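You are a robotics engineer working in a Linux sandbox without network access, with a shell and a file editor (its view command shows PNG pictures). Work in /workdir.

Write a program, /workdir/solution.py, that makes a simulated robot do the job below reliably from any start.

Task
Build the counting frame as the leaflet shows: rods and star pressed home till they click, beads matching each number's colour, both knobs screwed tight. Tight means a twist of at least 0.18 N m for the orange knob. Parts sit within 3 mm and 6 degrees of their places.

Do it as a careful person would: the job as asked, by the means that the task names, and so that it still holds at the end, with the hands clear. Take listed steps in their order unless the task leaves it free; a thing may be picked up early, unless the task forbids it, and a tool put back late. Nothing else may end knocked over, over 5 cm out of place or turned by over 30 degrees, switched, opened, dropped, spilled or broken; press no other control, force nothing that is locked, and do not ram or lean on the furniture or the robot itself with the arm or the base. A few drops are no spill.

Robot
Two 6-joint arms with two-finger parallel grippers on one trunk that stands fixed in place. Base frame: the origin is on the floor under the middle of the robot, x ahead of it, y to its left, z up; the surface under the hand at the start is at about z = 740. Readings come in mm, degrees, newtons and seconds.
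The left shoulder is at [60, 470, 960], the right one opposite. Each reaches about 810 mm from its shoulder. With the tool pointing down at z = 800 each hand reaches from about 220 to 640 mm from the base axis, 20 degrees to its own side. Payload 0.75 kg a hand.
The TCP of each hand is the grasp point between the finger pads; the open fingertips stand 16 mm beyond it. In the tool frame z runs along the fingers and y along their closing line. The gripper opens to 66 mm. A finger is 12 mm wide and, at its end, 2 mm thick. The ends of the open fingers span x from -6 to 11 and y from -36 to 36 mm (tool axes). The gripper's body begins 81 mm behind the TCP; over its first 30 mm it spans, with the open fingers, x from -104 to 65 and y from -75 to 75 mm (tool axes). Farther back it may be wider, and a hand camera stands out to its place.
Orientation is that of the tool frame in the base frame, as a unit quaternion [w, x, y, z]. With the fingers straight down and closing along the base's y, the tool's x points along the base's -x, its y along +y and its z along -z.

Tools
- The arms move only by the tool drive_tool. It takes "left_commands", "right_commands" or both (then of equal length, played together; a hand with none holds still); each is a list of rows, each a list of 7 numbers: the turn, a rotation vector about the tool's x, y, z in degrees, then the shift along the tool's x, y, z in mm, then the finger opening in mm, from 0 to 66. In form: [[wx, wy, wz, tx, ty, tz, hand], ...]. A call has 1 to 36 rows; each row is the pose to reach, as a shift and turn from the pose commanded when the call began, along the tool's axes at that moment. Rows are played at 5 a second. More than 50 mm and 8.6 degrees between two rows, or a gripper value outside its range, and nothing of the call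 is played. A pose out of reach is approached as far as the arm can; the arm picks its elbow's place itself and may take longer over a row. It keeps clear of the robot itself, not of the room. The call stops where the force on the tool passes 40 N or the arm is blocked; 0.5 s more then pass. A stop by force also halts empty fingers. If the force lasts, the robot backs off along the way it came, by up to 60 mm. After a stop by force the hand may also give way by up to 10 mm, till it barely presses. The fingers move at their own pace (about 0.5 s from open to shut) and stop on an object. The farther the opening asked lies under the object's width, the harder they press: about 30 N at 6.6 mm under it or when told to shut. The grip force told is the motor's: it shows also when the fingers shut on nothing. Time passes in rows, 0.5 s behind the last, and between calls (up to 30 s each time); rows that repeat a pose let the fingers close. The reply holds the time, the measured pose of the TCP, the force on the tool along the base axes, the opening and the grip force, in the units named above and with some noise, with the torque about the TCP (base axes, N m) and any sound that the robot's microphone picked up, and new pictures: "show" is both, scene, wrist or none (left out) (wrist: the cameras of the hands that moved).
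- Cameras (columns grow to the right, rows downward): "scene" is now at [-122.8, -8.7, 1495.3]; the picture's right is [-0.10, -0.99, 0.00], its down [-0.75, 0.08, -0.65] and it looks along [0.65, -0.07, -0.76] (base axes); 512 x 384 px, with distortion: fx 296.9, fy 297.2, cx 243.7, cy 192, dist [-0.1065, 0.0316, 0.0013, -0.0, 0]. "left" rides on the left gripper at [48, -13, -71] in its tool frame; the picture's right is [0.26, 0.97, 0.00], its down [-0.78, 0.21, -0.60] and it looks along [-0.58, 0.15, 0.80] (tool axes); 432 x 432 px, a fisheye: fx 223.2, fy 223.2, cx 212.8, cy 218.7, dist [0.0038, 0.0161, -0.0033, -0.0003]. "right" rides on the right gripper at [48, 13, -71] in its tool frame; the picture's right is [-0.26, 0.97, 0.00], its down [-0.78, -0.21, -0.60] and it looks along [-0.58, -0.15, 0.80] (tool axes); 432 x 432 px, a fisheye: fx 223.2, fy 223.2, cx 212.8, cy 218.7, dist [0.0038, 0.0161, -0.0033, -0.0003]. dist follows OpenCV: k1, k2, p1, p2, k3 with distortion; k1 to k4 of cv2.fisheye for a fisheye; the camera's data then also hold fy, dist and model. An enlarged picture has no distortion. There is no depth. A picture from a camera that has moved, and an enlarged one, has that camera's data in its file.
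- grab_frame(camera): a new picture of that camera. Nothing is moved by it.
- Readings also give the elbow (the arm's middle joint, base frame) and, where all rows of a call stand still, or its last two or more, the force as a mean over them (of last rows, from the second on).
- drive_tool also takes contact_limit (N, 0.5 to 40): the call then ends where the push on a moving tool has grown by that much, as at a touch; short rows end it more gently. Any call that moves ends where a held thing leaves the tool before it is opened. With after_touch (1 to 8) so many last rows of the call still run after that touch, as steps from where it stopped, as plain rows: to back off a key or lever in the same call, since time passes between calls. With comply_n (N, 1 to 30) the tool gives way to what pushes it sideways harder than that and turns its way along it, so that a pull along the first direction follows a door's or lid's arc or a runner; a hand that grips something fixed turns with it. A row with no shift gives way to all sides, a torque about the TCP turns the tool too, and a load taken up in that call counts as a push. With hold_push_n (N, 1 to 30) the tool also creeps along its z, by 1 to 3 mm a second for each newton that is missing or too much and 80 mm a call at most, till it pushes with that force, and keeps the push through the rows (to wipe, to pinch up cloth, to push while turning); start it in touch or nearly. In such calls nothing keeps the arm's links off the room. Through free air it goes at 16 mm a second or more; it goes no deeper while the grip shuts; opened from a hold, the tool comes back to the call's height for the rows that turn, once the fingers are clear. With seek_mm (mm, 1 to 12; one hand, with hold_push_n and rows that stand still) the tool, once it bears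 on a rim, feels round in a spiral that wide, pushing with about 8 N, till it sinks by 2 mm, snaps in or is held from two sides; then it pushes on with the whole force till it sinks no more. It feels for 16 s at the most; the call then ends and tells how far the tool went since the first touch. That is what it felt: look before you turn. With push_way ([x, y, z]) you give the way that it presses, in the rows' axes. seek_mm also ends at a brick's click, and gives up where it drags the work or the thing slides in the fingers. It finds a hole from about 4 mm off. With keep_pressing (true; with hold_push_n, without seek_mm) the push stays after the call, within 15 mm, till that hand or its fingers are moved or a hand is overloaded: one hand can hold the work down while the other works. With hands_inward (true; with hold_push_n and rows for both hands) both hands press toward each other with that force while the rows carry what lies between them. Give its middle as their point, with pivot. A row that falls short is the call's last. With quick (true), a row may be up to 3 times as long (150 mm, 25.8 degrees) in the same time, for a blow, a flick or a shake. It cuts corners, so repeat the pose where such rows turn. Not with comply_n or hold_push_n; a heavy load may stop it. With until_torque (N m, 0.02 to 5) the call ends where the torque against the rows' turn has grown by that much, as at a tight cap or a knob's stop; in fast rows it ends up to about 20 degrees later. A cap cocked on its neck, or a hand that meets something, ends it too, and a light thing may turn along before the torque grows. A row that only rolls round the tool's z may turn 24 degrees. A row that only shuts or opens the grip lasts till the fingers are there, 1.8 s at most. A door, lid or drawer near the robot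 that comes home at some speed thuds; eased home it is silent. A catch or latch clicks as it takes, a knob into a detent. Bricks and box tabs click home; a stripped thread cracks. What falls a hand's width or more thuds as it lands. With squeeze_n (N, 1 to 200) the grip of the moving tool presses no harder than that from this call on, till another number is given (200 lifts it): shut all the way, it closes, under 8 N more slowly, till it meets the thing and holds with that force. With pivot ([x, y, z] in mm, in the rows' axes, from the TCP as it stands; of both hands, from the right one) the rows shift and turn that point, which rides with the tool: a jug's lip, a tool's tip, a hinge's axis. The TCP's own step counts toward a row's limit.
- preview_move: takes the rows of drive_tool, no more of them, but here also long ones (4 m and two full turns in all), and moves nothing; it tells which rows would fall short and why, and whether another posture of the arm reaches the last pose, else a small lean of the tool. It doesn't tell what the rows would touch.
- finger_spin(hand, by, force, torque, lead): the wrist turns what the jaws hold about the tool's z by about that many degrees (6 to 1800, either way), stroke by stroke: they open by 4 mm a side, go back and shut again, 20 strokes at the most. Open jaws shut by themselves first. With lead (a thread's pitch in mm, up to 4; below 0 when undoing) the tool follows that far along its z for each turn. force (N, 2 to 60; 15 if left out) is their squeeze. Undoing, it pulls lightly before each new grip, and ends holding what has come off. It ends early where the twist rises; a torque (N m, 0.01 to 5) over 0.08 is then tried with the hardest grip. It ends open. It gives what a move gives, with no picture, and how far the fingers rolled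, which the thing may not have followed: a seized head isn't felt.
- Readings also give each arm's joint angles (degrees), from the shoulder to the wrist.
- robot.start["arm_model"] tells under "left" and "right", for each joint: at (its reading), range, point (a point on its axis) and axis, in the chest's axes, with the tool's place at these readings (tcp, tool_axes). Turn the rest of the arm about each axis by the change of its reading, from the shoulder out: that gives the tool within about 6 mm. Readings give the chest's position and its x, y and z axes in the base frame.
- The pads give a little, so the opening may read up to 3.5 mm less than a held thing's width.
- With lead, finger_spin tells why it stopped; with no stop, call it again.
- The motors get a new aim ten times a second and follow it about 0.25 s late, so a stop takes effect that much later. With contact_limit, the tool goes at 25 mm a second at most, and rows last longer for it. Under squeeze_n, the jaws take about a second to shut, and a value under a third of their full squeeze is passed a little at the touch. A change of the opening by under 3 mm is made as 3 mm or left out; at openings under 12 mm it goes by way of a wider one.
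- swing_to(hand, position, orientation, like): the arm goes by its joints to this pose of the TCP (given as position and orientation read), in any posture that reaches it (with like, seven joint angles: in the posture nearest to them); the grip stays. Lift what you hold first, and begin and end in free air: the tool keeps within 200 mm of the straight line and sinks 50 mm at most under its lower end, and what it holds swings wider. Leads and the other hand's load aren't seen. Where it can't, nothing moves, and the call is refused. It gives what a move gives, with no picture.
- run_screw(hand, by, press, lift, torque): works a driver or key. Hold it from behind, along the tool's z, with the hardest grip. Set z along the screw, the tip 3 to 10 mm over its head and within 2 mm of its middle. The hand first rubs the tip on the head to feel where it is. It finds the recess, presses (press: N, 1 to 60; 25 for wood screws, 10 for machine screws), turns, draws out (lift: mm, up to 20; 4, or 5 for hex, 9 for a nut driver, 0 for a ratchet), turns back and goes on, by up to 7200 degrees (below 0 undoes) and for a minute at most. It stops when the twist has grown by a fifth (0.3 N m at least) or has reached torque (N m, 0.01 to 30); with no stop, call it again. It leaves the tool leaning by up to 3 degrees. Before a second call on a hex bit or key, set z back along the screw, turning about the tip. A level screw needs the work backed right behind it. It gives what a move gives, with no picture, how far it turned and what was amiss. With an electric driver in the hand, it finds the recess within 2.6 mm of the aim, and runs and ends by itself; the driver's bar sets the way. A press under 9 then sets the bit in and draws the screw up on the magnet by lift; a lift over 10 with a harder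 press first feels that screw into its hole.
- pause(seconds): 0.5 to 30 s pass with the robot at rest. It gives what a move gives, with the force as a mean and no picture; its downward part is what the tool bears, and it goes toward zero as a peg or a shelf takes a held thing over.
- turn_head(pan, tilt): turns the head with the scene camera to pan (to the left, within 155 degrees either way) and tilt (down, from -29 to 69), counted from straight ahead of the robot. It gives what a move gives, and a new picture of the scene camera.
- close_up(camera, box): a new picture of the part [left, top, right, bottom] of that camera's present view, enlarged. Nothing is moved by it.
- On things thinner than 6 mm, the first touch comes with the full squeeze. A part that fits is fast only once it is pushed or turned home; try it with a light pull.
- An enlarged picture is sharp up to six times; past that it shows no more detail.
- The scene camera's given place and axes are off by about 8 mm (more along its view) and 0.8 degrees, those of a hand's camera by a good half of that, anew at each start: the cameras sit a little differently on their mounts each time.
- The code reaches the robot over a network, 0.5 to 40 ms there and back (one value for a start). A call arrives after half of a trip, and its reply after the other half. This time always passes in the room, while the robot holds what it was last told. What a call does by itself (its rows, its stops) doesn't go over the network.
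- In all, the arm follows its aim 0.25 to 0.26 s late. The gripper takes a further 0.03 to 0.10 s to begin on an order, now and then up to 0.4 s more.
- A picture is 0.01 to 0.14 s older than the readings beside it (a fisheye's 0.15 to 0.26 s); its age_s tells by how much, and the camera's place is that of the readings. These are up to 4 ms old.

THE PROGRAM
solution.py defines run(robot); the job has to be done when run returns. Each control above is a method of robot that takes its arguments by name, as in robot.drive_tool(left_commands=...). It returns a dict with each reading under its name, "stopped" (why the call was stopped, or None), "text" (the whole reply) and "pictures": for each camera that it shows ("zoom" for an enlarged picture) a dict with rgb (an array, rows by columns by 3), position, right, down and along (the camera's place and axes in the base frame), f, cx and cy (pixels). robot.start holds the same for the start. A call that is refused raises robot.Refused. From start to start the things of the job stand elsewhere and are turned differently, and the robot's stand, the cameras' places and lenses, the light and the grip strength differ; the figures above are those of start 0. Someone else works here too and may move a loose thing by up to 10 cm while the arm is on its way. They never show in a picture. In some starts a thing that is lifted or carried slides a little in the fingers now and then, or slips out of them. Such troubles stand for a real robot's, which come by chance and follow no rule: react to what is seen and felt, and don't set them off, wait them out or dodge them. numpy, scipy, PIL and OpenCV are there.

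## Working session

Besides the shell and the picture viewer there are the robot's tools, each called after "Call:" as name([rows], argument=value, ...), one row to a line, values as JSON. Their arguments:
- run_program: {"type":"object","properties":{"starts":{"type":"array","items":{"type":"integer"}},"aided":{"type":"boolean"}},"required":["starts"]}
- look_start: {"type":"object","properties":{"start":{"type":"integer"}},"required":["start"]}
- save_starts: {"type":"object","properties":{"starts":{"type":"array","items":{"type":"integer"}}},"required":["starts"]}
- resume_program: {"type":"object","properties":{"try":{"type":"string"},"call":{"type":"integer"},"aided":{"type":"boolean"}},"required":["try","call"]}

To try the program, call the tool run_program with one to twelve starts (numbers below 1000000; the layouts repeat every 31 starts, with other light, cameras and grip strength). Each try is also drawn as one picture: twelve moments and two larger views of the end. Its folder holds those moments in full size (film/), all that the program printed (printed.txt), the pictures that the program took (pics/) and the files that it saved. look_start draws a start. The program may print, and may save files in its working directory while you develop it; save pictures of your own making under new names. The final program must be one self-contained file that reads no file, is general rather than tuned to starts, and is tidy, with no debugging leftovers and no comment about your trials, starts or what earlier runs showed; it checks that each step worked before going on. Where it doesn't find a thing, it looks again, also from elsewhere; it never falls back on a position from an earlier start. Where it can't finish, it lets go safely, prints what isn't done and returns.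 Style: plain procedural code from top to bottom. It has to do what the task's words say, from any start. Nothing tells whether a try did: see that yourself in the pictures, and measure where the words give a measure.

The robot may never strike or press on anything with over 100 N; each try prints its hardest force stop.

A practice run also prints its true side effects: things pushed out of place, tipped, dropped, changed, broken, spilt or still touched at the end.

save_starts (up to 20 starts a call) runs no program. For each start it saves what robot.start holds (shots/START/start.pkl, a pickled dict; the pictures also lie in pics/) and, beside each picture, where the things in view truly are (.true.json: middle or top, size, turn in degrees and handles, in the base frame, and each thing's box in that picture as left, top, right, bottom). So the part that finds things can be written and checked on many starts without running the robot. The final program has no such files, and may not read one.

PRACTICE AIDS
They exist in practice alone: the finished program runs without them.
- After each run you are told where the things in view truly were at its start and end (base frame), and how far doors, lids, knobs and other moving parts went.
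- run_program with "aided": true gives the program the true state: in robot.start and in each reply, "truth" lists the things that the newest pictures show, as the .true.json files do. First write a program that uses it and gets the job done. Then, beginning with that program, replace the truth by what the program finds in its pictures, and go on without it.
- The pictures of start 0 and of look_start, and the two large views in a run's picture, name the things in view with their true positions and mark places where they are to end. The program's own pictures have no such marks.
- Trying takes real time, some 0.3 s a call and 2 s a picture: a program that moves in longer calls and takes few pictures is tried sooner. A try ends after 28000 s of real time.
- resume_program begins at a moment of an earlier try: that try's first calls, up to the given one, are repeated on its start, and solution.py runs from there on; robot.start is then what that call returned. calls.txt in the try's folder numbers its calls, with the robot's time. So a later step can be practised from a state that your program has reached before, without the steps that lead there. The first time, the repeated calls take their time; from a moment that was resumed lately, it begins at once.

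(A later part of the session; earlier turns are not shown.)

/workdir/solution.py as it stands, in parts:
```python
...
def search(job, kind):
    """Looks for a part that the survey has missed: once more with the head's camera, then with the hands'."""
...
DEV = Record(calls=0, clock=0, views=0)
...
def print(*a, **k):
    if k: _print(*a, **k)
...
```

```bash
cd /workdir; cat build.sh; cat exp/dev.py exp/full.py; cat src/k_place.py
```

```text
#!/bin/bash
# build.sh [exp-file]: concatenates src into solution.py (and core.py for offline use)
cd /workdir; cat src/[a-y]_*.py > core.py
if [ -n "$1" ]; then cat core.py exp/dev.py "$@" > solution.py; else cat core.py src/z_run.py > solution.py; fi


import pickle, time, os, traceback
np.set_printoptions(precision=2, suppress=True, linewidth=200)
LOG = open('log.txt', 'w')
DEV = Record(calls=0, clock=0, views=0)
def log(*a): print(f'[{DEV.calls} {DEV.clock:.0f}s]', *[round(x, 2) if isinstance(x, float) else x for x in a], file=LOG, flush=True)
class Spy:
    def __init__(self, robot): self.robot, self.start, self.Refused = robot, robot.start, robot.Refused
    def __getattr__(self, name):
        def call(**kw):
            r = getattr(self.robot, name)(**kw); DEV.calls += 1; DEV.clock = r.get('clock', DEV.clock); DEV.last = r
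            extra = [l for l in r['text'].split('\n') if l and not l.startswith(('left_', 'right_', 'chest', 'head', 'clock', 'left j', 'right j', 'picture'))]
            extra = [l.replace('(the readings are from after the stop); the commanded pose is now the measured one', '') for l in extra if not l.startswith('stops so far')]
            if extra and name != 'close_up': log('  *', name, ' | '.join(extra)[:400])
            return r
        return call
def checkpoint(job, name):
    for p in job.loose + job.phantoms + job.built + [a.load for a in (job.left, job.right) if a.load]: p.shape = None
    rb = job.robot; job.robot = job.left.robot = job.right.robot = None
    pickle.dump((job, DEV.calls), open(f'ck_{name}.pkl', 'wb')); job.robot = job.left.robot = job.right.robot = rb; log('CHECKPOINT', name)
def restore(robot, path):
    job, DEV.calls = pickle.load(open(path, 'rb')); job.robot = job.left.robot = job.right.robot = robot; job.left.adrift = job.right.adrift = True; job.left.clicked = job.right.clicked = job.left.still = job.right.still = False; return job
_look = look
def look(job, camera, points, margin=0.0):
    v = _look(job, camera, points, margin); DEV.views += 1; v.number = DEV.calls; v.pose0 = v.pose
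    os.makedirs('v', exist_ok=True)
    pickle.dump(dict(png=cv2.imencode('.png', np.clip(v.image, 0, 255).astype(np.uint8))[1], side=camera.side, focal=v.focal, centre=v.centre, pose=v.pose, joints=v.joints,
                     tool=getattr(camera, 'tool', None), base=job.base), open(f'v/{DEV.calls}.pkl', 'wb'))
    return v
_fitted = fitted
def fitted(views, kind, pose, spread, *a, **k):
    p = _fitted(views, kind, pose, spread, *a, **k)
    if len(views) == 1 and hasattr(views[0], 'number') and (views[0].camera.side != 'scene' or p.support > .6):
        with open('fits.pkl', 'ab') as f: pickle.dump((views[0].number, kind, pose, views[0].pose0 @ inverse(views[0].pose) @ p.pose, p.support), f)
    return p
def _frame(view, base):
    with open('frames.pkl', 'ab') as f:
        pickle.dump((view.number, base.pose, base.shape(carry(inverse(base.pose), view.pose[:3, 3]))), f)
DEV.frame = _frame
def final_pictures(job):
    look(job, job.scene, carry(job.base, grid([-150, 150], [-65, 65], [0, 135])))
def final_check(job):
    name, kind, seat = STEPS[-1]
    arm = nearest_arm(job, job.base[:3, 3])
    base = go_over(job, arm, kind, seat, 8.0, 40.0)[1]
    seen = look_at_part(job, arm, Record(kind=kind, pose=base @ seat))
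    log('FINAL star off', None if seen is None else off_seat(seen, base, seat))
    retire(job, arm)
_print = print
def print(*a, **k):
    if k: _print(*a, **k)
def run(robot):
    robot = Spy(robot); job = new_job(robot)
    try: build(job); log('ALL DONE'); final_check(job)
    except Exception: log('FAILED', traceback.format_exc())
    try: empty_hands(job); final_pictures(job)
    except Exception: log('FAILED', traceback.format_exc())


# ---------------------------------------------------------------- putting a held part onto the frame
# A seat is the pose that a part has on the finished frame, in the base's frame.

ROD_TOP, RAIL_TOP, STROKE = 108.0, 110.0, 155.0
# The height at which a part's lower end first meets what it goes on or into, how much lower it is tried,
# and how much lower it has to get to be on.
ENTRY = {'rod': (0.0, 9.0, 5.0), 'rail': (STUD_TOP, 8.0, 5.0), 'knob': (STUD_TOP, 2.0, 0.7), 'star': (RAIL_TOP + PEG_HEIGHT, 8.0, 3.5),
         **dict.fromkeys(COLOURS, (ROD_TOP, 12.0, 6.0))}


def round_about(radius):
    return [radius * level(angle) for angle in np.linspace(0, 360, int(4 * radius), endpoint=False)]


# The offsets that are tried, in groups with a new measurement before each. A rod that misses swings in the fingers.
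CENTRE = [np.zeros(3)]
ROD_TRIES = [[offset] for offset in CENTRE * 3 + round_about(1.2)]
OTHER_TRIES = [CENTRE * 2 + round_about(radius) for radius in (1.1, 1.1, 2.1, 3.0)]


def first_touch(kind, seat):
    """The pose over its seat at which a part begins to go on."""
    return shifted(seat, UP * (ENTRY[kind][0] + HEIGHTS[kind] / 2 - seat[2, 3]))


def railed(job):
    return any(part.kind == 'rail' for part in job.built)


def frame_shape(job):
    """The digits and holes of the base with the studs and rods that stand free on it."""
    columns = [('post', post + UP * STUD_TOP, -7 if railed(job) else -50) for post in POSTS]
    columns += [('rod', part.pose[:3, 3], 30) for part in job.built if part.kind == 'rod' and not railed(job)]

    def shape(eye):
        return base_shape(job.empty_holes)(eye) + [(points[points[:, 2] > least] + place, tangents[points[:, 2] > least], edge)
                                                    for kind, place, least in columns for points, tangents, edge in shape_of(kind)(eye - place)]
    return shape


def borne_out(view, shape, pose, share):
    """Whether a good number of a shape's edges show, with this share of them lying right on it."""
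    edges = gather_edges(view, Record(shape=shape, pose=pose), 3.0)[0]
    log('   borne', np.sum(np.abs(edges[:, 6]) < 2.5 * edges[:, 7]), len(edges))
    return np.sum(np.abs(edges[:, 6]) < 2.5 * edges[:, 7]) > max(35, share * len(edges))


def look_at_frame(job, arm, seat):
    """The base's pose as the hand's camera finds it round a seat, or None."""
    along = np.clip(seat[0, 3], -45, 45)
    view = look(job, arm, carry(job.base, np.vstack([grid([along - 50, along + 50], [-50, 22], [0]), seat[:3, 3]])), 8)
    for shift in [np.zeros(3)] + [distance * level(angle) for distance in (7, 14) for angle in range(0, 360, 45)]:
        base = fit([view], new_part(frame_shape(job), shifted(job.base, shift), [8, 8, 1, 0.2, 0.2, 4]), (5, 4, 3, 2, 1, 1))
        if borne_out(view, base_shape([]), base.pose, 0.8) and borne_out(view, base.shape, base.pose, 0.55):
            log('frame', base.support, base.count, len(gather_edges(view, base, 3.0)[0]), shift, step_between(job.base, base.pose))
            DEV.frame(view, base)
            if length(carry(base.pose, POSTS) - carry(job.base, POSTS)).max() > 3:
                job.base = frame([*base.pose[:2, 3], job.base[2, 3]], yaw=yaw_of(base.pose))
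            return base.pose
    return None


def approach(job, arm, kind, seat, pose, opening=None):
    """Goes to 35 mm over a pose and gives the base's pose as measured from there. Where the hand or
    the rail hides the digits, that is done from the side first."""
    behind = carry(inverse(job.base) @ pose, arm.mount[:3, 3])[1] - POSTS[0, 1]
    if arm.load and kind == 'rail':
        aside = 50.0 * (behind > 0)
    else:
        aside = -max(behind + 15, 0) * (kind == 'rail' or railed(job))
    for vantage in ([0, aside, 35], [0, min(aside, 0) - 40, 60], [-0.5 * seat[0, 3], min(aside, 0) - 60, 80]):
        place = shifted(pose, job.base[:3, :3] @ vantage)
        travel(job, arm, true_tool(arm, raised(arm, shifted(place, -UP), place[2, 3])), opening)
        base = look_at_frame(job, arm, seat)
        if base is not None:
            if length(np.subtract(vantage, UP * 35)) > 15:
                line(arm, shifted(pose, UP * 35))
            return base
    raise Mishap('the base is not where it was')


def hover(job, arm, seat):
    """Brings the held part over its seat and measures both. Gives the tool's pose at first touch."""
    load = arm.load
    if load.kind == 'rod':
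        look_at_held_rod(job, arm)
    for _ in range(3):
        touches = spun(job.base @ first_touch(load.kind, seat), load.kind)
        mark, pose = best_pose(job, arm, [touch @ inverse(load.grip) for touch in touches], arm.width + 8, obstacles(job), 35)
        log('hover', mark, None if pose is None else joints_for(arm, pose))
        if mark < -30:
            break
        touch = inverse(job.base) @ pose @ load.grip
        base = approach(job, arm, load.kind, touch, pose)
        if load.kind != 'rod':
            look_at_load(job, arm)
        exact = base @ touch @ inverse(load.grip)
        step = step_between(pose, exact)
        if length(step[:3]) < 15 and length(step[3:]) < 7:
            return exact
    raise Mishap(f'the {load.kind} sits askew in the hand')


def lower_end(load):
    return carry(load.grip, -UP * HEIGHTS[load.kind] / 2)


def sunk(arm, pose, point):
    """How far a point of the tool's frame lies under its place at this pose."""
    return (carry(pose, point) - carry(arm.tool, point))[2]


def roll(arm, angle, **options):
    """Turns the last joint alone to this angle. Tells whether that was stopped."""
    start = commanded(arm)
    end = np.append(start[:5], angle)
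    stopped = play(arm, [*np.linspace(start, end, int(abs(angle - start[5]) / 23) + 2)[1:], end], **options)
    if stopped:
        arm.command = forward(arm, np.append(start[:5], arm.joints[5]))
    return bool(stopped)


def mate(arm, pose, offsets):
    """Lowers the held part past its first touch, at each of these offsets till it goes on.
    Gives the tool's pose at first touch as corrected, or None."""
    kind, point = arm.load.kind, lower_end(arm.load)
    _, depth, enough = ENTRY[kind]
    correction = settle(arm, shifted(pose, UP * 5), point, 2.0 if kind in COLOURS else 0.9, POSTS[1, 0] * (kind == 'rail'), 25.0)
    for offset in offsets:
        miss = come_down(arm, shifted(pose, offset - UP * depth), point, correction, depth + 10)
        log('   mate', offset, miss, 'depth', depth + miss[2], arm.force, arm.width)
        if not holding(arm):
            raise Mishap(f'the {kind} slipped out')
        if sunk(arm, pose, point) > enough:
            return shifted(pose, (offset + correction[:3]) * [1, 1, 0])
        correction += 0.3 * np.clip(miss, -2, 2) * [1, 1, 0, 0, 0, 1]
    return None


def start_thread(arm, pose):
    """Sets the held knob on its stud and turns it with a light push. Tells whether it went onto the thread."""
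    point = lower_end(arm.load)
    _, depth, enough = ENTRY['knob']
    correction = settle(arm, shifted(pose, UP * 4), point, 0.8, rise=25.0)
    miss = come_down(arm, shifted(pose, -UP * depth), point, correction, depth + 10)
    log('   mate knob', miss, 'depth', depth + miss[2], arm.force, arm.width)
    press(arm, shifted(pose, -UP), point, 6, 2)
    log('   thread', carry(arm.tool, point) - carry(pose, point), arm.force)
    angle = commanded(arm)[5]
    roll(arm, STROKE, until_torque=0.12)
    log('   thread', carry(arm.tool, point) - carry(pose, point), arm.force, arm.width)
    if holding(arm) and sunk(arm, pose, point) < enough and not roll(arm, angle - 20, until_torque=0.12):
        return False
    let_go(arm, 40.0, 0.0)
    return True


def press_home(arm, pose, point, forces):
    """Presses with each of these forces till there is a click, or till the hand slips past its pose."""
    for force in forces:
        if arm.clicked or sunk(arm, pose, point) > 3 or press(arm, pose, point, force, 4):
            break
        log('   press', force, carry(pose, point) - carry(arm.tool, point), arm.force, arm.clicked)


def slide_on(job, arm, pose, seat):
    """Takes a part that has gone on down toward its seat and lets it go. Tells whether it went down."""
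    kind, point = arm.load.kind, lower_end(arm.load)
    depth = first_touch(kind, seat)[2, 3] - seat[2, 3]
    if kind in COLOURS:
        cloud, boxes = obstacles(job), hand_boxes(40.0)
        depth = max([deep for deep in range(20, 50, 5) if deep < depth - 2 and clearance(shifted(pose, -UP * deep), boxes, cloud) > 5], default=20)
    line(arm, shifted(pose, -UP * (depth + 3 * (kind == 'rail'))), speed=4.0)
    log('slid', depth, sunk(arm, pose, point), arm.force)
    if sunk(arm, pose, point) < (10 if kind in COLOURS else depth - 8):
        return False
    if kind in ('rod', 'star'):
        press_home(arm, shifted(pose, -UP * depth), point, (9, 15, 20))
    let_go(arm, min(PINCH[kind][2] + 12, OPEN), depth + 25.0 if kind in COLOURS else 45.0)
    return True


def put_on(job, arm, seat):
    """Puts the held part on its seat."""
    job.left.clicked, job.right.clicked, kind = False, False, arm.load.kind
    for _ in range(2):
        if held_right(job, arm):
            break
        arm = hand_over(job, arm)
    arm.load.tries += 1
    if kind == 'knob':
        for offset in CENTRE * 2 + round_about(1.2):
            if start_thread(arm, shifted(hover(job, arm, seat), offset)):
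                return
            lift(arm, 35.0, 6.0)
    else:
        for offsets in ROD_TRIES if kind == 'rod' else OTHER_TRIES:
            pose = mate(arm, hover(job, arm, seat), offsets)
            if pose is not None and slide_on(job, arm, pose, seat):
                return
            lift(arm, 35.0, 6.0)
    raise Mishap(f'the {kind} does not go on')
```

```bash
cd /workdir; cat src/l_fasten.py src/m_job.py src/z_run.py
```

```text
# ---------------------------------------------------------------- making fast and checking

TIGHT = 0.18


def go_over(job, arm, kind, seat, height, opening):
    """Hovers over the place at this height on a seat, as upright as may be. Gives the pose with
    the fingertips on that place, and the base's pose as measured."""
    make_way(job, arm)
    place, cloud, plans = carry(job.base @ seat, UP * height), obstacles(job), []
    for tilt in (0, 10, 20, 30, 40):
        mark, pose = best_pose(job, arm, [frame(place - axes @ FINGERTIP, axes) for axes in pinches(arm, place, tilt)], 4.0, cloud, 35)
        plans.append((mark - tilt / 10, pose))
    pose = max(plans, key=lambda plan: plan[0])[1]
    return pose, approach(job, arm, kind, seat, pose, opening)


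def off_seat(seen, base, seat):
    """The step from its seat to where a part is seen, with the turn taken as the least that its symmetry allows."""
    return min((step_between(pose, seen.pose) for pose in spun(base @ seat, seen.kind)), key=lambda step: length(step[3:]))


def press_on_top(job, kind, seat):
    """Presses a rod or the star home with the shut fingertips. Tells whether it was on its seat."""
    arm = nearest_arm(job, (job.base @ seat)[:3, 3])
    pose, base = go_over(job, arm, kind, seat, HEIGHTS[kind] / 2 + 1.5, 30.0)
    top = carry(pose, FINGERTIP)
    seen = look_at_part(job, arm, Record(kind=kind, pose=base @ shifted(seat, 1.5 * UP)))
    if seen is None:
        return False
    if kind == 'star' and (abs(off_seat(seen, base, seat)[5]) > 4 or length(off_seat(seen, base, seat)[:3]) > 6):
        job.loose.append(seen)
        return False
    aside, home = ((carry(place, UP * HEIGHTS[kind] / 2) - top) * [1, 1, 0] for place in (seen.pose, base @ seat))
    log('on top', arm.side, aside, home, np.degrees(np.arccos(min(-pose[2, 2], 1))))
    set_grip(arm, 2.0)
    for _ in range(3):
        correction = settle(arm, shifted(pose, aside + UP * 5), FINGERTIP, 1.0, rise=25.0)
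        come_down(arm, shifted(pose, aside - UP * 5), FINGERTIP, correction, 14.0)
        press_home(arm, shifted(pose, home - 2 * UP), FINGERTIP, (10, 17, 23, 28, 33, 38))
        slipped = sunk(arm, pose, FINGERTIP) > 5
        let_go(arm, 2.0, 30.0)
        if arm.clicked:
            return True
        if slipped:
            raise Mishap(f'the fingers slipped off the {kind}')
    print(f'The {kind} bears a firm push on its seat, but no click was heard.')
    return True


def twist_felt(arm, steps):
    """The mean twist against the last joint while that turns on by small steps."""
    twists = []
    for _ in range(steps):
        roll(arm, commanded(arm)[5] + 4.0)
        twists.append(-np.dot(arm.reply[arm.side + '_moment'], arm.tool[:3, 2]))
    log('twists', np.array(twists))
    return np.mean(twists[1:])


def grip_knob(job, arm, knob, angle):
    """Looks at the knob on its stud and grips it in line with the tool, with the last joint at this angle.
    Gives the knob as seen."""
    roll(arm, angle)
    seen = look_at_part(job, arm, knob)
    if seen is None:
        raise Mishap('the knob is not where it was')
    height, depth, _ = PINCH['knob']
    pose = frame(seen.pose[:3, 3] + UP * (height + depth), tool_axes(yaw_of(arm.tool) + 180))
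    miss = carry(pose, UP * depth) - carry(arm.tool, UP * depth)
    if length(miss[:2]) > 1.2 or abs(miss[2]) > 2.5:
        settle(arm, pose, UP * depth, 0.9, rise=max(-miss[2], 8.0))
    set_grip(arm, SHUT)
    log('knob grip', arm.width, miss, carry(pose, UP * depth) - carry(arm.tool, UP * depth))
    if not 22 < arm.width < 31:
        let_go(arm, 40.0)
        raise Mishap('the fingers missed the knob')
    return seen


def screw_tight(job, seat):
    """Turns the knob on its stud, stroke by stroke, till it is down and tight. Tells whether it was on its thread."""
    knob = Record(kind='knob', pose=job.base @ shifted(seat, 5 * UP))
    arm = nearest_arm(job, knob.pose[:3, 3])
    if length(arm.tool[:3, 3] - knob.pose[:3, 3]) > 30:
        base = go_over(job, arm, 'knob', seat, 17.0, 40.0)[1]
        knob = look_at_part(job, arm, Record(kind='knob', pose=base @ shifted(seat, 3 * UP)))
        if knob is None:
            return False
        step = off_seat(knob, base, seat)
        log('knob off', step)
        if length(step[:2]) > 3.5 or step[2] > 9.5:
            job.loose.append(knob)
            return False
    met, twists = False, []
    for _ in range(12):
        if met:
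            roll(arm, -60.0)
            friction = twist_felt(arm, 4)
        knob = grip_knob(job, arm, knob, commanded(arm)[5] if met else -STROKE)
        height = knob.pose[2, 3] - (job.base @ seat)[2, 3]
        log('knob height', height, met)
        if met:
            twists.append(twist_felt(arm, 7) - friction)
            log('TWIST', twists[-1], friction)
            if height < 2.5 and (twists[-1] > TIGHT * 1.1 or np.sum(np.array(twists) > 0.1) == 3):
                let_go(arm, 40.0)
                if max(twists) < TIGHT:
                    print(f'A knob turns no further with this grip, at a twist of about {max(twists):.2f} N m.')
                return True
        if height > 9.5 or len(twists) > 3:
            break
        met = roll(arm, STROKE, until_torque=0.1) or height < 0.3
        let_go(arm, 40.0, 0.0)
    let_go(arm, 40.0)
    raise Mishap('a knob does not screw down')


def bead_seated(job, arm, kind, seat):
    """Whether the bead's paint shows on the far side of its top, where no lower bead is seen."""
    place = (job.base @ seat)[:3, 3]
    base = look_at_frame(job, arm, seat) if length(arm.tool[:2, 3] - place[:2]) < 60 else None
    if base is None:
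        base = go_over(job, arm, kind, seat, STUD_TOP - seat[2, 3], 40.0)[1]
    view = look(job, arm, place, 26)
    away = bearing(place - view.pose[:3, 3])
    rim = [[carry(base @ seat, UP * 8.5) + 11.3 * level(away + side * angle) for angle in range(30, 76, 5)] for side in (-1, 1)]
    log('seated', kind, painted(sample(view.image, project(view, np.array(rim))), kind, 0.65).mean())
    return painted(sample(view.image, project(view, np.array(rim))), kind, 0.65).mean() > 0.6


def rail_seated(job, arm, seat):
    """Whether the rail lies on the posts. One that hangs on the studs counts as loose again."""
    base = go_over(job, arm, 'rail', seat, 15.0, 40.0)[1]
    seen = look_at_part(job, arm, Record(kind='rail', pose=base @ seat)) or look_at_part(job, arm, Record(kind='rail', pose=base @ first_touch('rail', seat)))
    if seen is None:
        return False
    step = off_seat(seen, base, seat)
    log('rail off', step)
    if length(step[:3]) + POSTS[1, 0] * np.radians(length(np.cross(step[3:], base[:3, 0]))) < 3.5:
        return True
    job.loose.append(seen)
    return False


def made_fast(job, arm, kind, seat):
    """Does what is left to do for a part on its seat. Tells whether it is there and finished."""
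    if kind in ('rod', 'star'):
        return job.left.clicked or job.right.clicked or press_on_top(job, kind, seat)
    if kind == 'knob':
        return screw_tight(job, seat)
    return rail_seated(job, arm, seat) if kind == 'rail' else bead_seated(job, arm, kind, seat)


# ---------------------------------------------------------------- the job

STEPS = [(f'rod {number + 1}', 'rod', frame(hole + UP * (ROD_TOP - 63))) for number, hole in enumerate(HOLES)]
STEPS += [(f'{colour} bead {layer + 1}', colour, frame(hole + UP * (9 + 18 * layer)))
          for number, (colour, hole) in enumerate(zip(COLOURS, HOLES)) for layer in range(number + 1)]
STEPS += [('the top rail', 'rail', frame(POSTS.mean(0) + UP * (RAIL_TOP - 6)))]
STEPS += [(f'knob {number + 1}', 'knob', frame(post + UP * (RAIL_TOP + 11))) for number, post in enumerate(POSTS)]
STEPS += [('the star', 'star', frame(POSTS.mean(0) + UP * (RAIL_TOP + 6.5), yaw=90))]


def carrier(job):
    return next((arm for arm in (job.left, job.right) if arm.load), None)


def take_stock(job, kind):
    """Backs the hands off, and finds the base and the loose parts anew. A part that keeps failing is set down for a new grip."""
    back_off(job)
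    before = job.placements[-1][:2]
    find_base(job)
    survey(job)
    if astray(job.placements[-1]) > 70 and not railed(job) and length(job.placements[-1][:2] - before) > 15:
        bring_base(job)
    if carrier(job) and carrier(job).load.tries > 1:
        empty_hands(job)
    if not carrier(job) and not any(part.kind == kind for part in job.loose):
        search(job, kind)


def install(job, kind, seat):
    """Fetches a part, puts it on its seat and makes it fast. After a mishap it looks round and takes the work up again."""
    arm, shaken = None, False
    job.left.clicked = job.right.clicked = False
    for _ in range(16):
        try:
            if shaken:
                take_stock(job, kind)
            if carrier(job) or (arm is None and any(part.kind == kind for part in job.loose)):
                arm = carrier(job) or fetch(job, kind, job.base @ first_touch(kind, seat))
                put_on(job, arm, seat)
            elif arm is None:
                arm = nearest_arm(job, (job.base @ seat)[:3, 3])
            loose = len(job.loose)
            if made_fast(job, arm, kind, seat):
                return
            arm, shaken = None, len(job.loose) == loose
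            log('NOT THERE', kind)
        except Mishap as mishap:
            print(f'At the {kind}: {mishap}.')
            log('MISHAP', mishap)
            shaken = True
    raise Stuck(f'the {kind} could not be put in place')


def empty_hands(job):
    """Sets down what a hand still holds, and takes both hands away."""
    for arm in (job.left, job.right):
        if holding(arm):
            places = resting_places(job, arm.load, arm, True)
            if not places:
                raise Stuck(f'there is no room to set the {arm.load.kind} down')
            put_down(job, arm, min(places, key=lambda place: length(place[:2, 3] - arm.tool[:2, 3])))
        retire(job, arm)


def clear_lane(job):
    """Lays aside the parts that lie where the base is to be drawn."""
    for _ in range(4):
        part = next((part for part in job.loose if part.pose[0, 3] < 440 and abs(part.pose[1, 3]) < 200), None)
        if part is None:
            return
        try:
            plan, spot = plan_relay(job, part, part.pose)
            log('lane', part.kind, plan.mark, None if spot is None else spot[:3, 3])
            if plan.mark < -6:
                return
            move_part(job, plan, spot)
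        except Mishap as mishap:
            print(f'While making room: {mishap}.')
            log('MISHAP', mishap)
            back_off(job)
        empty_hands(job)
        survey(job)


def build(job):
    learn_errors(job)
    survey(job)
    clear_lane(job)
    set_up_base(job)
    survey(job)
    job.earlier = head_views(job)
    assemble(job)


def assemble(job):
    for name, kind, seat in STEPS[len(job.built):]:
        checkpoint(job, name.replace(' ', '_'))
        install(job, kind, seat)
        job.built.append(Record(kind=kind, pose=seat))
        job.empty_holes = job.empty_holes[1:]


def run(robot):
    job = new_job(robot)
    for action in (build, empty_hands):
        try:
            action(job)
        except (Stuck, Mishap, robot.Refused) as trouble:
            print(f'Stopped: {trouble}.')
    missing = [name for name, _, _ in STEPS[len(job.built):]]
    print('Not done: ' + ', '.join(missing) + '.' if missing else 'The counting frame is built.')
```

```bash
cd /workdir; cat > tools/final.py <<'EOF'
"""src -> solution.py without the development lines"""
import glob,re,ast
s=''.join(open(f).read() for f in sorted(glob.glob('/workdir/src/[a-z]_*.py')))
out=[l for l in s.split('\n') if not re.match(r'\s*(log|checkpoint|DEV\.frame)\(',l)]
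s='\n'.join(out); ast.parse(s)
assert not re.search(r'(?<![.\w])(log|checkpoint|DEV)\b',s), re.findall(r'.*(?<![.\w])(?:log|checkpoint|DEV)\b.*',s)
open('/workdir/solution.py','w').write(s); print(len(out),'lines')
EOF
python3 tools/final.py; python3 tools/lint.py solution.py | tail; cat tools/lint.py; awk 'length>150' solution.py | wc -l; awk 'length>120' solution.py | wc -l; sed -n '1,/^# -* pictures/p' solution.py
```

```text
2248 lines
unused local hand_over along
unused local start_thread miss
unused local slide_on cloud
unused local slide_on boxes
unused local bead_seated away
unused local bead_seated side
unused local assemble name
undefined []
unused ['_', 'balls_of', 'star_point', 'stroke_outline']
dups set()
import ast, sys, builtins, symtable
src=open(sys.argv[1]).read()
top=symtable.symtable(src,'x','exec')
defined={s.get_name() for s in top.get_symbols() if s.is_assigned() or s.is_imported() or s.is_namespace()}
used=set()
def walk(t):
    for s in t.get_symbols():
        if s.is_referenced() and (s.is_global() or t is top): used.add(s.get_name())
    if t.get_type()=='function' and t.get_name() not in('lambda','listcomp','genexpr','dictcomp','setcomp'):
        inner=set()
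        def frees(u):
            for c in u.get_children():
                inner.update(s.get_name() for s in c.get_symbols() if s.is_free()); frees(c)
        frees(t)
        for s in t.get_symbols():
            if s.is_local() and not s.is_referenced() and s.get_name() not in inner and s.get_name()!='_': print('unused local',t.get_name(),s.get_name())
    for c in t.get_children(): walk(c)
walk(top)
print('undefined',sorted(used-defined-set(dir(builtins))))
print('unused',sorted(defined-used-{'run'}))
names=[n.name for n in ast.parse(src).body if isinstance(n,ast.FunctionDef)]
print('dups',{n for n in names if names.count(n)>1})
6
98
"""Builds the counting frame of the leaflet with two soft arms that are guided by their cameras.

Lengths are in mm and angles in degrees. A pose is a 4 x 4 matrix in the robot's base frame; a step
is six numbers: a shift and a rotation vector along the base axes.
"""
import itertools
import re
from types import SimpleNamespace as Record

import cv2
import numpy as np
from scipy.optimize import least_squares
from scipy.spatial.transform import Rotation

TABLE = 740.0
UP = np.array([0.0, 0.0, 1.0])


class Stuck(Exception):
    """The job can't be finished."""


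class Mishap(Exception):
    """Something didn't go as planned: look round and try again."""


# ---------------------------------------------------------------- geometry

def unit(vectors):
    vectors = np.asarray(vectors, float)
    return vectors / (np.linalg.norm(vectors, axis=-1, keepdims=True) + 1e-12)


def length(vectors):
    return np.linalg.norm(vectors, axis=-1)


def wrap(angle, period=360.0):
    return (angle + period / 2) % period - period / 2


def bearing(vector):
    return np.degrees(np.arctan2(vector[1], vector[0]))


def level(angle):
    """The level unit vector with this bearing."""
    return np.array([np.cos(np.radians(angle)), np.sin(np.radians(angle)), 0.0])


def turn(vector):
    return cv2.Rodrigues(np.radians(np.asarray(vector, float)))[0]


def turn_of(axes):
    return np.degrees(Rotation.from_matrix(axes[..., :3, :3]).as_rotvec())


def frame(position, axes=None, yaw=0.0):
    pose = np.eye(4)
    pose[:3, :3] = turn(UP * yaw) if axes is None else axes
    pose[:3, 3] = position
    return pose


def inverse(pose):
    return np.linalg.inv(pose)


def carry(pose, points):
    return np.asarray(points, float) @ pose[:3, :3].T + pose[:3, 3]


def shifted(pose, shift):
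    return frame(pose[:3, 3] + shift, pose[:3, :3])


def stepped(pose, step):
    return frame(pose[:3, 3] + step[:3], turn(step[3:]) @ pose[:3, :3])


def step_between(start, end):
    spin = end[..., :3, :3] @ np.swapaxes(start[..., :3, :3], -1, -2)
    return np.concatenate([end[..., :3, 3] - start[..., :3, 3], turn_of(spin)], -1)


def yaw_of(pose):
    return bearing(pose[:3, 0])


def tool_axes(heading, tilt=0.0, roll=0.0):
    """Fingers down, then tilted outward along the heading, then rolled about themselves."""
    return turn(UP * heading) @ turn([0, 180 - tilt, 0]) @ turn(UP * roll)


# ---------------------------------------------------------------- the arms' kinematics

UPPER_ARM, FOREARM, HAND = np.array([60.0, 0.0, 300.0]), 300.0, 200.0
JOINT_AXES = (2, 1, 1, 2, 1, 2)
JOINT_RANGE = np.array([[-170, 170], [-100, 66], [26, 168], [-110, 110], [18, 118], [-168, 168]])
USUAL_JOINTS = np.array([0.0, 30.0, 70.0, 0.0, 70.0, 0.0])


def links(arm, joints):
    """The frames of the six joints and of the tool; the joints may be a stack of postures."""
    angles = np.radians(joints)
    offsets = (arm.shoulder, 0, UPPER_ARM, UP * FOREARM, 0, 0, UP * HAND)
    frames = []
    for index, offset in enumerate(offsets):
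        link = np.broadcast_to(np.eye(4), angles.shape[:-1] + (4, 4)).copy()
        link[..., :3, 3] = offset
        if index < 6:
            a, b = (JOINT_AXES[index] + 1) % 3, (JOINT_AXES[index] + 2) % 3
            link[..., a, a] = link[..., b, b] = np.cos(angles[..., index])
            link[..., b, a] = np.sin(angles[..., index])
            link[..., a, b] = -link[..., b, a]
        frames.append(frames[-1] @ link if frames else link)
    return frames


def forward(arm, joints):
    return links(arm, joints)[-1]


def backward(arm, pose):
    """The joints for a pose with the elbow up; a pose that is too far gives a stretched arm."""
    wrist = pose[:3, 3] - pose[:3, 2] * HAND - arm.shoulder
    upper, crook = length(UPPER_ARM), np.arctan2(UPPER_ARM[0], UPPER_ARM[2])
    bend = np.arccos(np.clip((wrist @ wrist - upper ** 2 - FOREARM ** 2) / (2 * upper * FOREARM), -1, 1))
    lean = np.arctan2(length(wrist[:2]), wrist[2]) - np.arctan2(FOREARM * np.sin(bend), upper + FOREARM * np.cos(bend))
    rest = (turn(UP * bearing(wrist)) @ turn([0, np.degrees(lean + bend), 0])).T @ pose[:3, :3]
    return np.degrees([np.arctan2(wrist[1], wrist[0]), lean - crook, bend + crook, np.arctan2(rest[1, 2], rest[0, 2]),
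                       np.arccos(np.clip(rest[2, 2], -1, 1)), np.arctan2(rest[2, 1], -rest[2, 0])])


def jacobian(arm, joints, point):
    """The step of a point that rides with the tool, for one degree of each joint."""
    frames = links(arm, joints)
    axes = np.array([frames[index][:3, axis] for index, axis in enumerate(JOINT_AXES)])
    levers = point - np.array([link[:3, 3] for link in frames[:6]])
    return np.vstack([np.radians(np.cross(axes, levers)).T, axes.T])


def joint_errors(joints, error):
    """True minus read joint angles: an offset, a part that grows with the angle, and sag."""
    lean = np.radians(np.cumsum(joints[..., [1, 2, 4]], -1))
    wrong = error[:6] + error[6:12] * np.radians(joints - USUAL_JOINTS)
    wrong[..., [1, 2, 4]] += error[12:15] * (np.sin(lean) - [0.5, 1.0, 0.0])
    return wrong


def true_tool(arm, joints):
    return forward(arm, joints + joint_errors(joints, arm.error))


def joints_for(arm, pose):
    """The joint readings at which the tool truly has this pose."""
    true = backward(arm, pose)
    return true - joint_errors(true - joint_errors(true, arm.error), arm.error)


def room_of(joints):
    """How many degrees the joints stay within their range; below 0 they are out of it."""
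    return min(np.min(joints - JOINT_RANGE[:, 0]), np.min(JOINT_RANGE[:, 1] - joints))


def room_in_joints(arm, pose):
    return room_of(joints_for(arm, pose))


# ---------------------------------------------------------------- moving

CAMERA_PLACE = np.array([48.0, 13.0, -71.0])
OPEN, SHUT = 66.0, 0.0
STIFFNESS = np.array([2.5, 4.0, 5.5, 1.2, 2.3, 0.6])


def read_pose(reply, side):
    w, x, y, z = reply[side + '_orientation']
    return frame(reply[side + '_position'], Rotation.from_quat([x, y, z, w]).as_matrix())


def picture_pose(picture):
    axes = np.array([picture['right'], picture['down'], picture['along']], float).T
    return frame(picture['position'], Rotation.from_matrix(axes).as_matrix())


def new_arm(robot, side):
    start, sign = robot.start, 1 if side == 'left' else -1
    tool, camera = read_pose(start, side), picture_pose(start['pictures'][side])
    mount = frame(CAMERA_PLACE * [1, -sign, 1], tool[:3, :3].T @ camera[:3, :3])
    shoulder = np.add(start['chest position'], start['arm_model'][side]['point'][1]).round()
    arm = Record(robot=robot, side=side, sign=sign, shoulder=shoulder, mount=mount, error=np.zeros(21),
                 bias=tool[:3, 3] - (camera @ inverse(mount))[:3, 3], lens=start['pictures'][side],
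                 balance=None, command=tool, adrift=False, opening=OPEN, load=None, clicked=False)
    note(arm, start)
    return arm


def note(arm, reply):
    """Keeps what a reply tells about the arm."""
    arm.reply, arm.still = reply, False
    arm.joints = backward(arm, shifted(read_pose(reply, arm.side), -arm.bias))
    arm.tool = true_tool(arm, arm.joints)
    arm.width = reply[arm.side + '_opening']
    arm.force = np.array(reply[arm.side + '_ft_force'])
    arm.clicked |= bool(re.search(r'heard:.*(snap|click)', reply.get('text', '')))


def droop(arm, joints):
    """How far each joint hangs under its command, and how far friction holds it back either way."""
    frames = links(arm, joints)
    reach = length(0.7 * frames[4][:2, 3] + 0.3 * frames[6][:2, 3] - arm.shoulder[:2])
    hang = np.array([0.0, 0.0033 * reach - 0.33, 0.4, 0.0, 0.05, 0.0])
    return hang, np.array([0.15, 0.4 + 0.52 * hang[1], 0.42, 0.2, 0.28, 0.15])


def play(arm, commands, opening=None, **options):
    """Commands these joint postures, one a row, with rows put in where a step is too long."""
    arm.opening = arm.opening if opening is None else opening
    poses = [arm.command]
    for joints in commands:
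        last = poses[-1]
        step = step_between(last, forward(arm, joints))
        rolling = length(step[:3]) + length(np.cross(step[3:], last[:3, 2])) < 1e-4
        count = int(max(length(step[:3]) / 48, length(step[3:]) / (23.5 if rolling else 8.3))) + 1
        poses += [stepped(last, step * (index + 1) / count) for index in range(count)]
    for first in range(1, len(poses), 36):
        moves = [inverse(arm.command) @ pose for pose in poses[first:first + 36]]
        rows = [[*map(float, turn_of(move)), *map(float, move[:3, 3]), float(arm.opening)] for move in moves]
        reply = arm.robot.drive_tool(**{arm.side + '_commands': rows}, **options)
        note(arm, reply)
        if reply['stopped'] or 'out of reach' in reply['text']:
            arm.command, arm.adrift = forward(arm, rest_command(arm, arm.joints)), True
            return reply['stopped']
        arm.command = poses[first + len(moves) - 1]
    return None


def rest_command(arm, joints):
    """The command under which the arm stays at these joints without straining."""
    return joints - droop(arm, joints)[0]


def follow(arm, path, opening=None):
    """Moves through these joint postures, with each joint led by its friction."""
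    commands, last = [], arm.joints
    for joints in path:
        hang, friction = droop(arm, joints)
        commands.append(joints - hang + friction * np.clip((joints - last) / 0.1, -1, 1))
        last = joints
    stopped = play(arm, commands + [commands[-1], rest_command(arm, last)], opening)
    if stopped:
        raise Mishap(stopped)


def line(arm, *poses, speed=25.0):
    """Moves the tool straight from pose to pose, by this many mm a row."""
    path, last = [], arm.tool
    for pose in poses:
        step = step_between(last, pose)
        count = int(max(length(step[:3]) / speed, length(step[3:]) / 6.0)) + 1
        path += [joints_for(arm, stepped(last, step * (index + 1) / count)) for index in range(count)]
        last = pose
    if min(room_of(joints) for joints in path) < min(room_of(arm.joints) - 2, -6):
        raise Mishap(f'the {arm.side} hand has no straight way to its goal')
    follow(arm, path)


def swing(arm, pose):
    """Goes to a pose by the joints, in free air, and tells whether it could. After this the
    commanded pose is known exactly, which it is not once a move has been stopped."""
    joints = rest_command(arm, joints_for(arm, pose))
    command = forward(arm, joints)
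    x, y, z, w = Rotation.from_matrix(command[:3, :3]).as_quat()
    like = np.insert(joints * [-arm.sign, 1, 1, -arm.sign, 1, -arm.sign], 2, 0.0)
    try:
        reply = arm.robot.swing_to(hand=arm.side, position=command[:3, 3].tolist(),
                                   orientation=[float(w), float(x), float(y), float(z)], like=like.tolist())
    except arm.robot.Refused:
        return False
    note(arm, reply)
    arm.command, arm.adrift = command, bool(reply['stopped'])
    return not arm.adrift


def wait(arm):
    """Waits till the arm has come to rest, as pictures are older than their readings."""
    for _ in range(4):
        if arm.still:
            break
        before = arm.tool
        note(arm, arm.robot.pause(seconds=0.5))
        arm.still = length(arm.tool[:3, 3] - before[:3, 3]) < 0.8


def parked(arm):
    return frame([250, arm.sign * 430, TABLE + 320], tool_axes(0))


# ---------------------------------------------------------------- pictures
```

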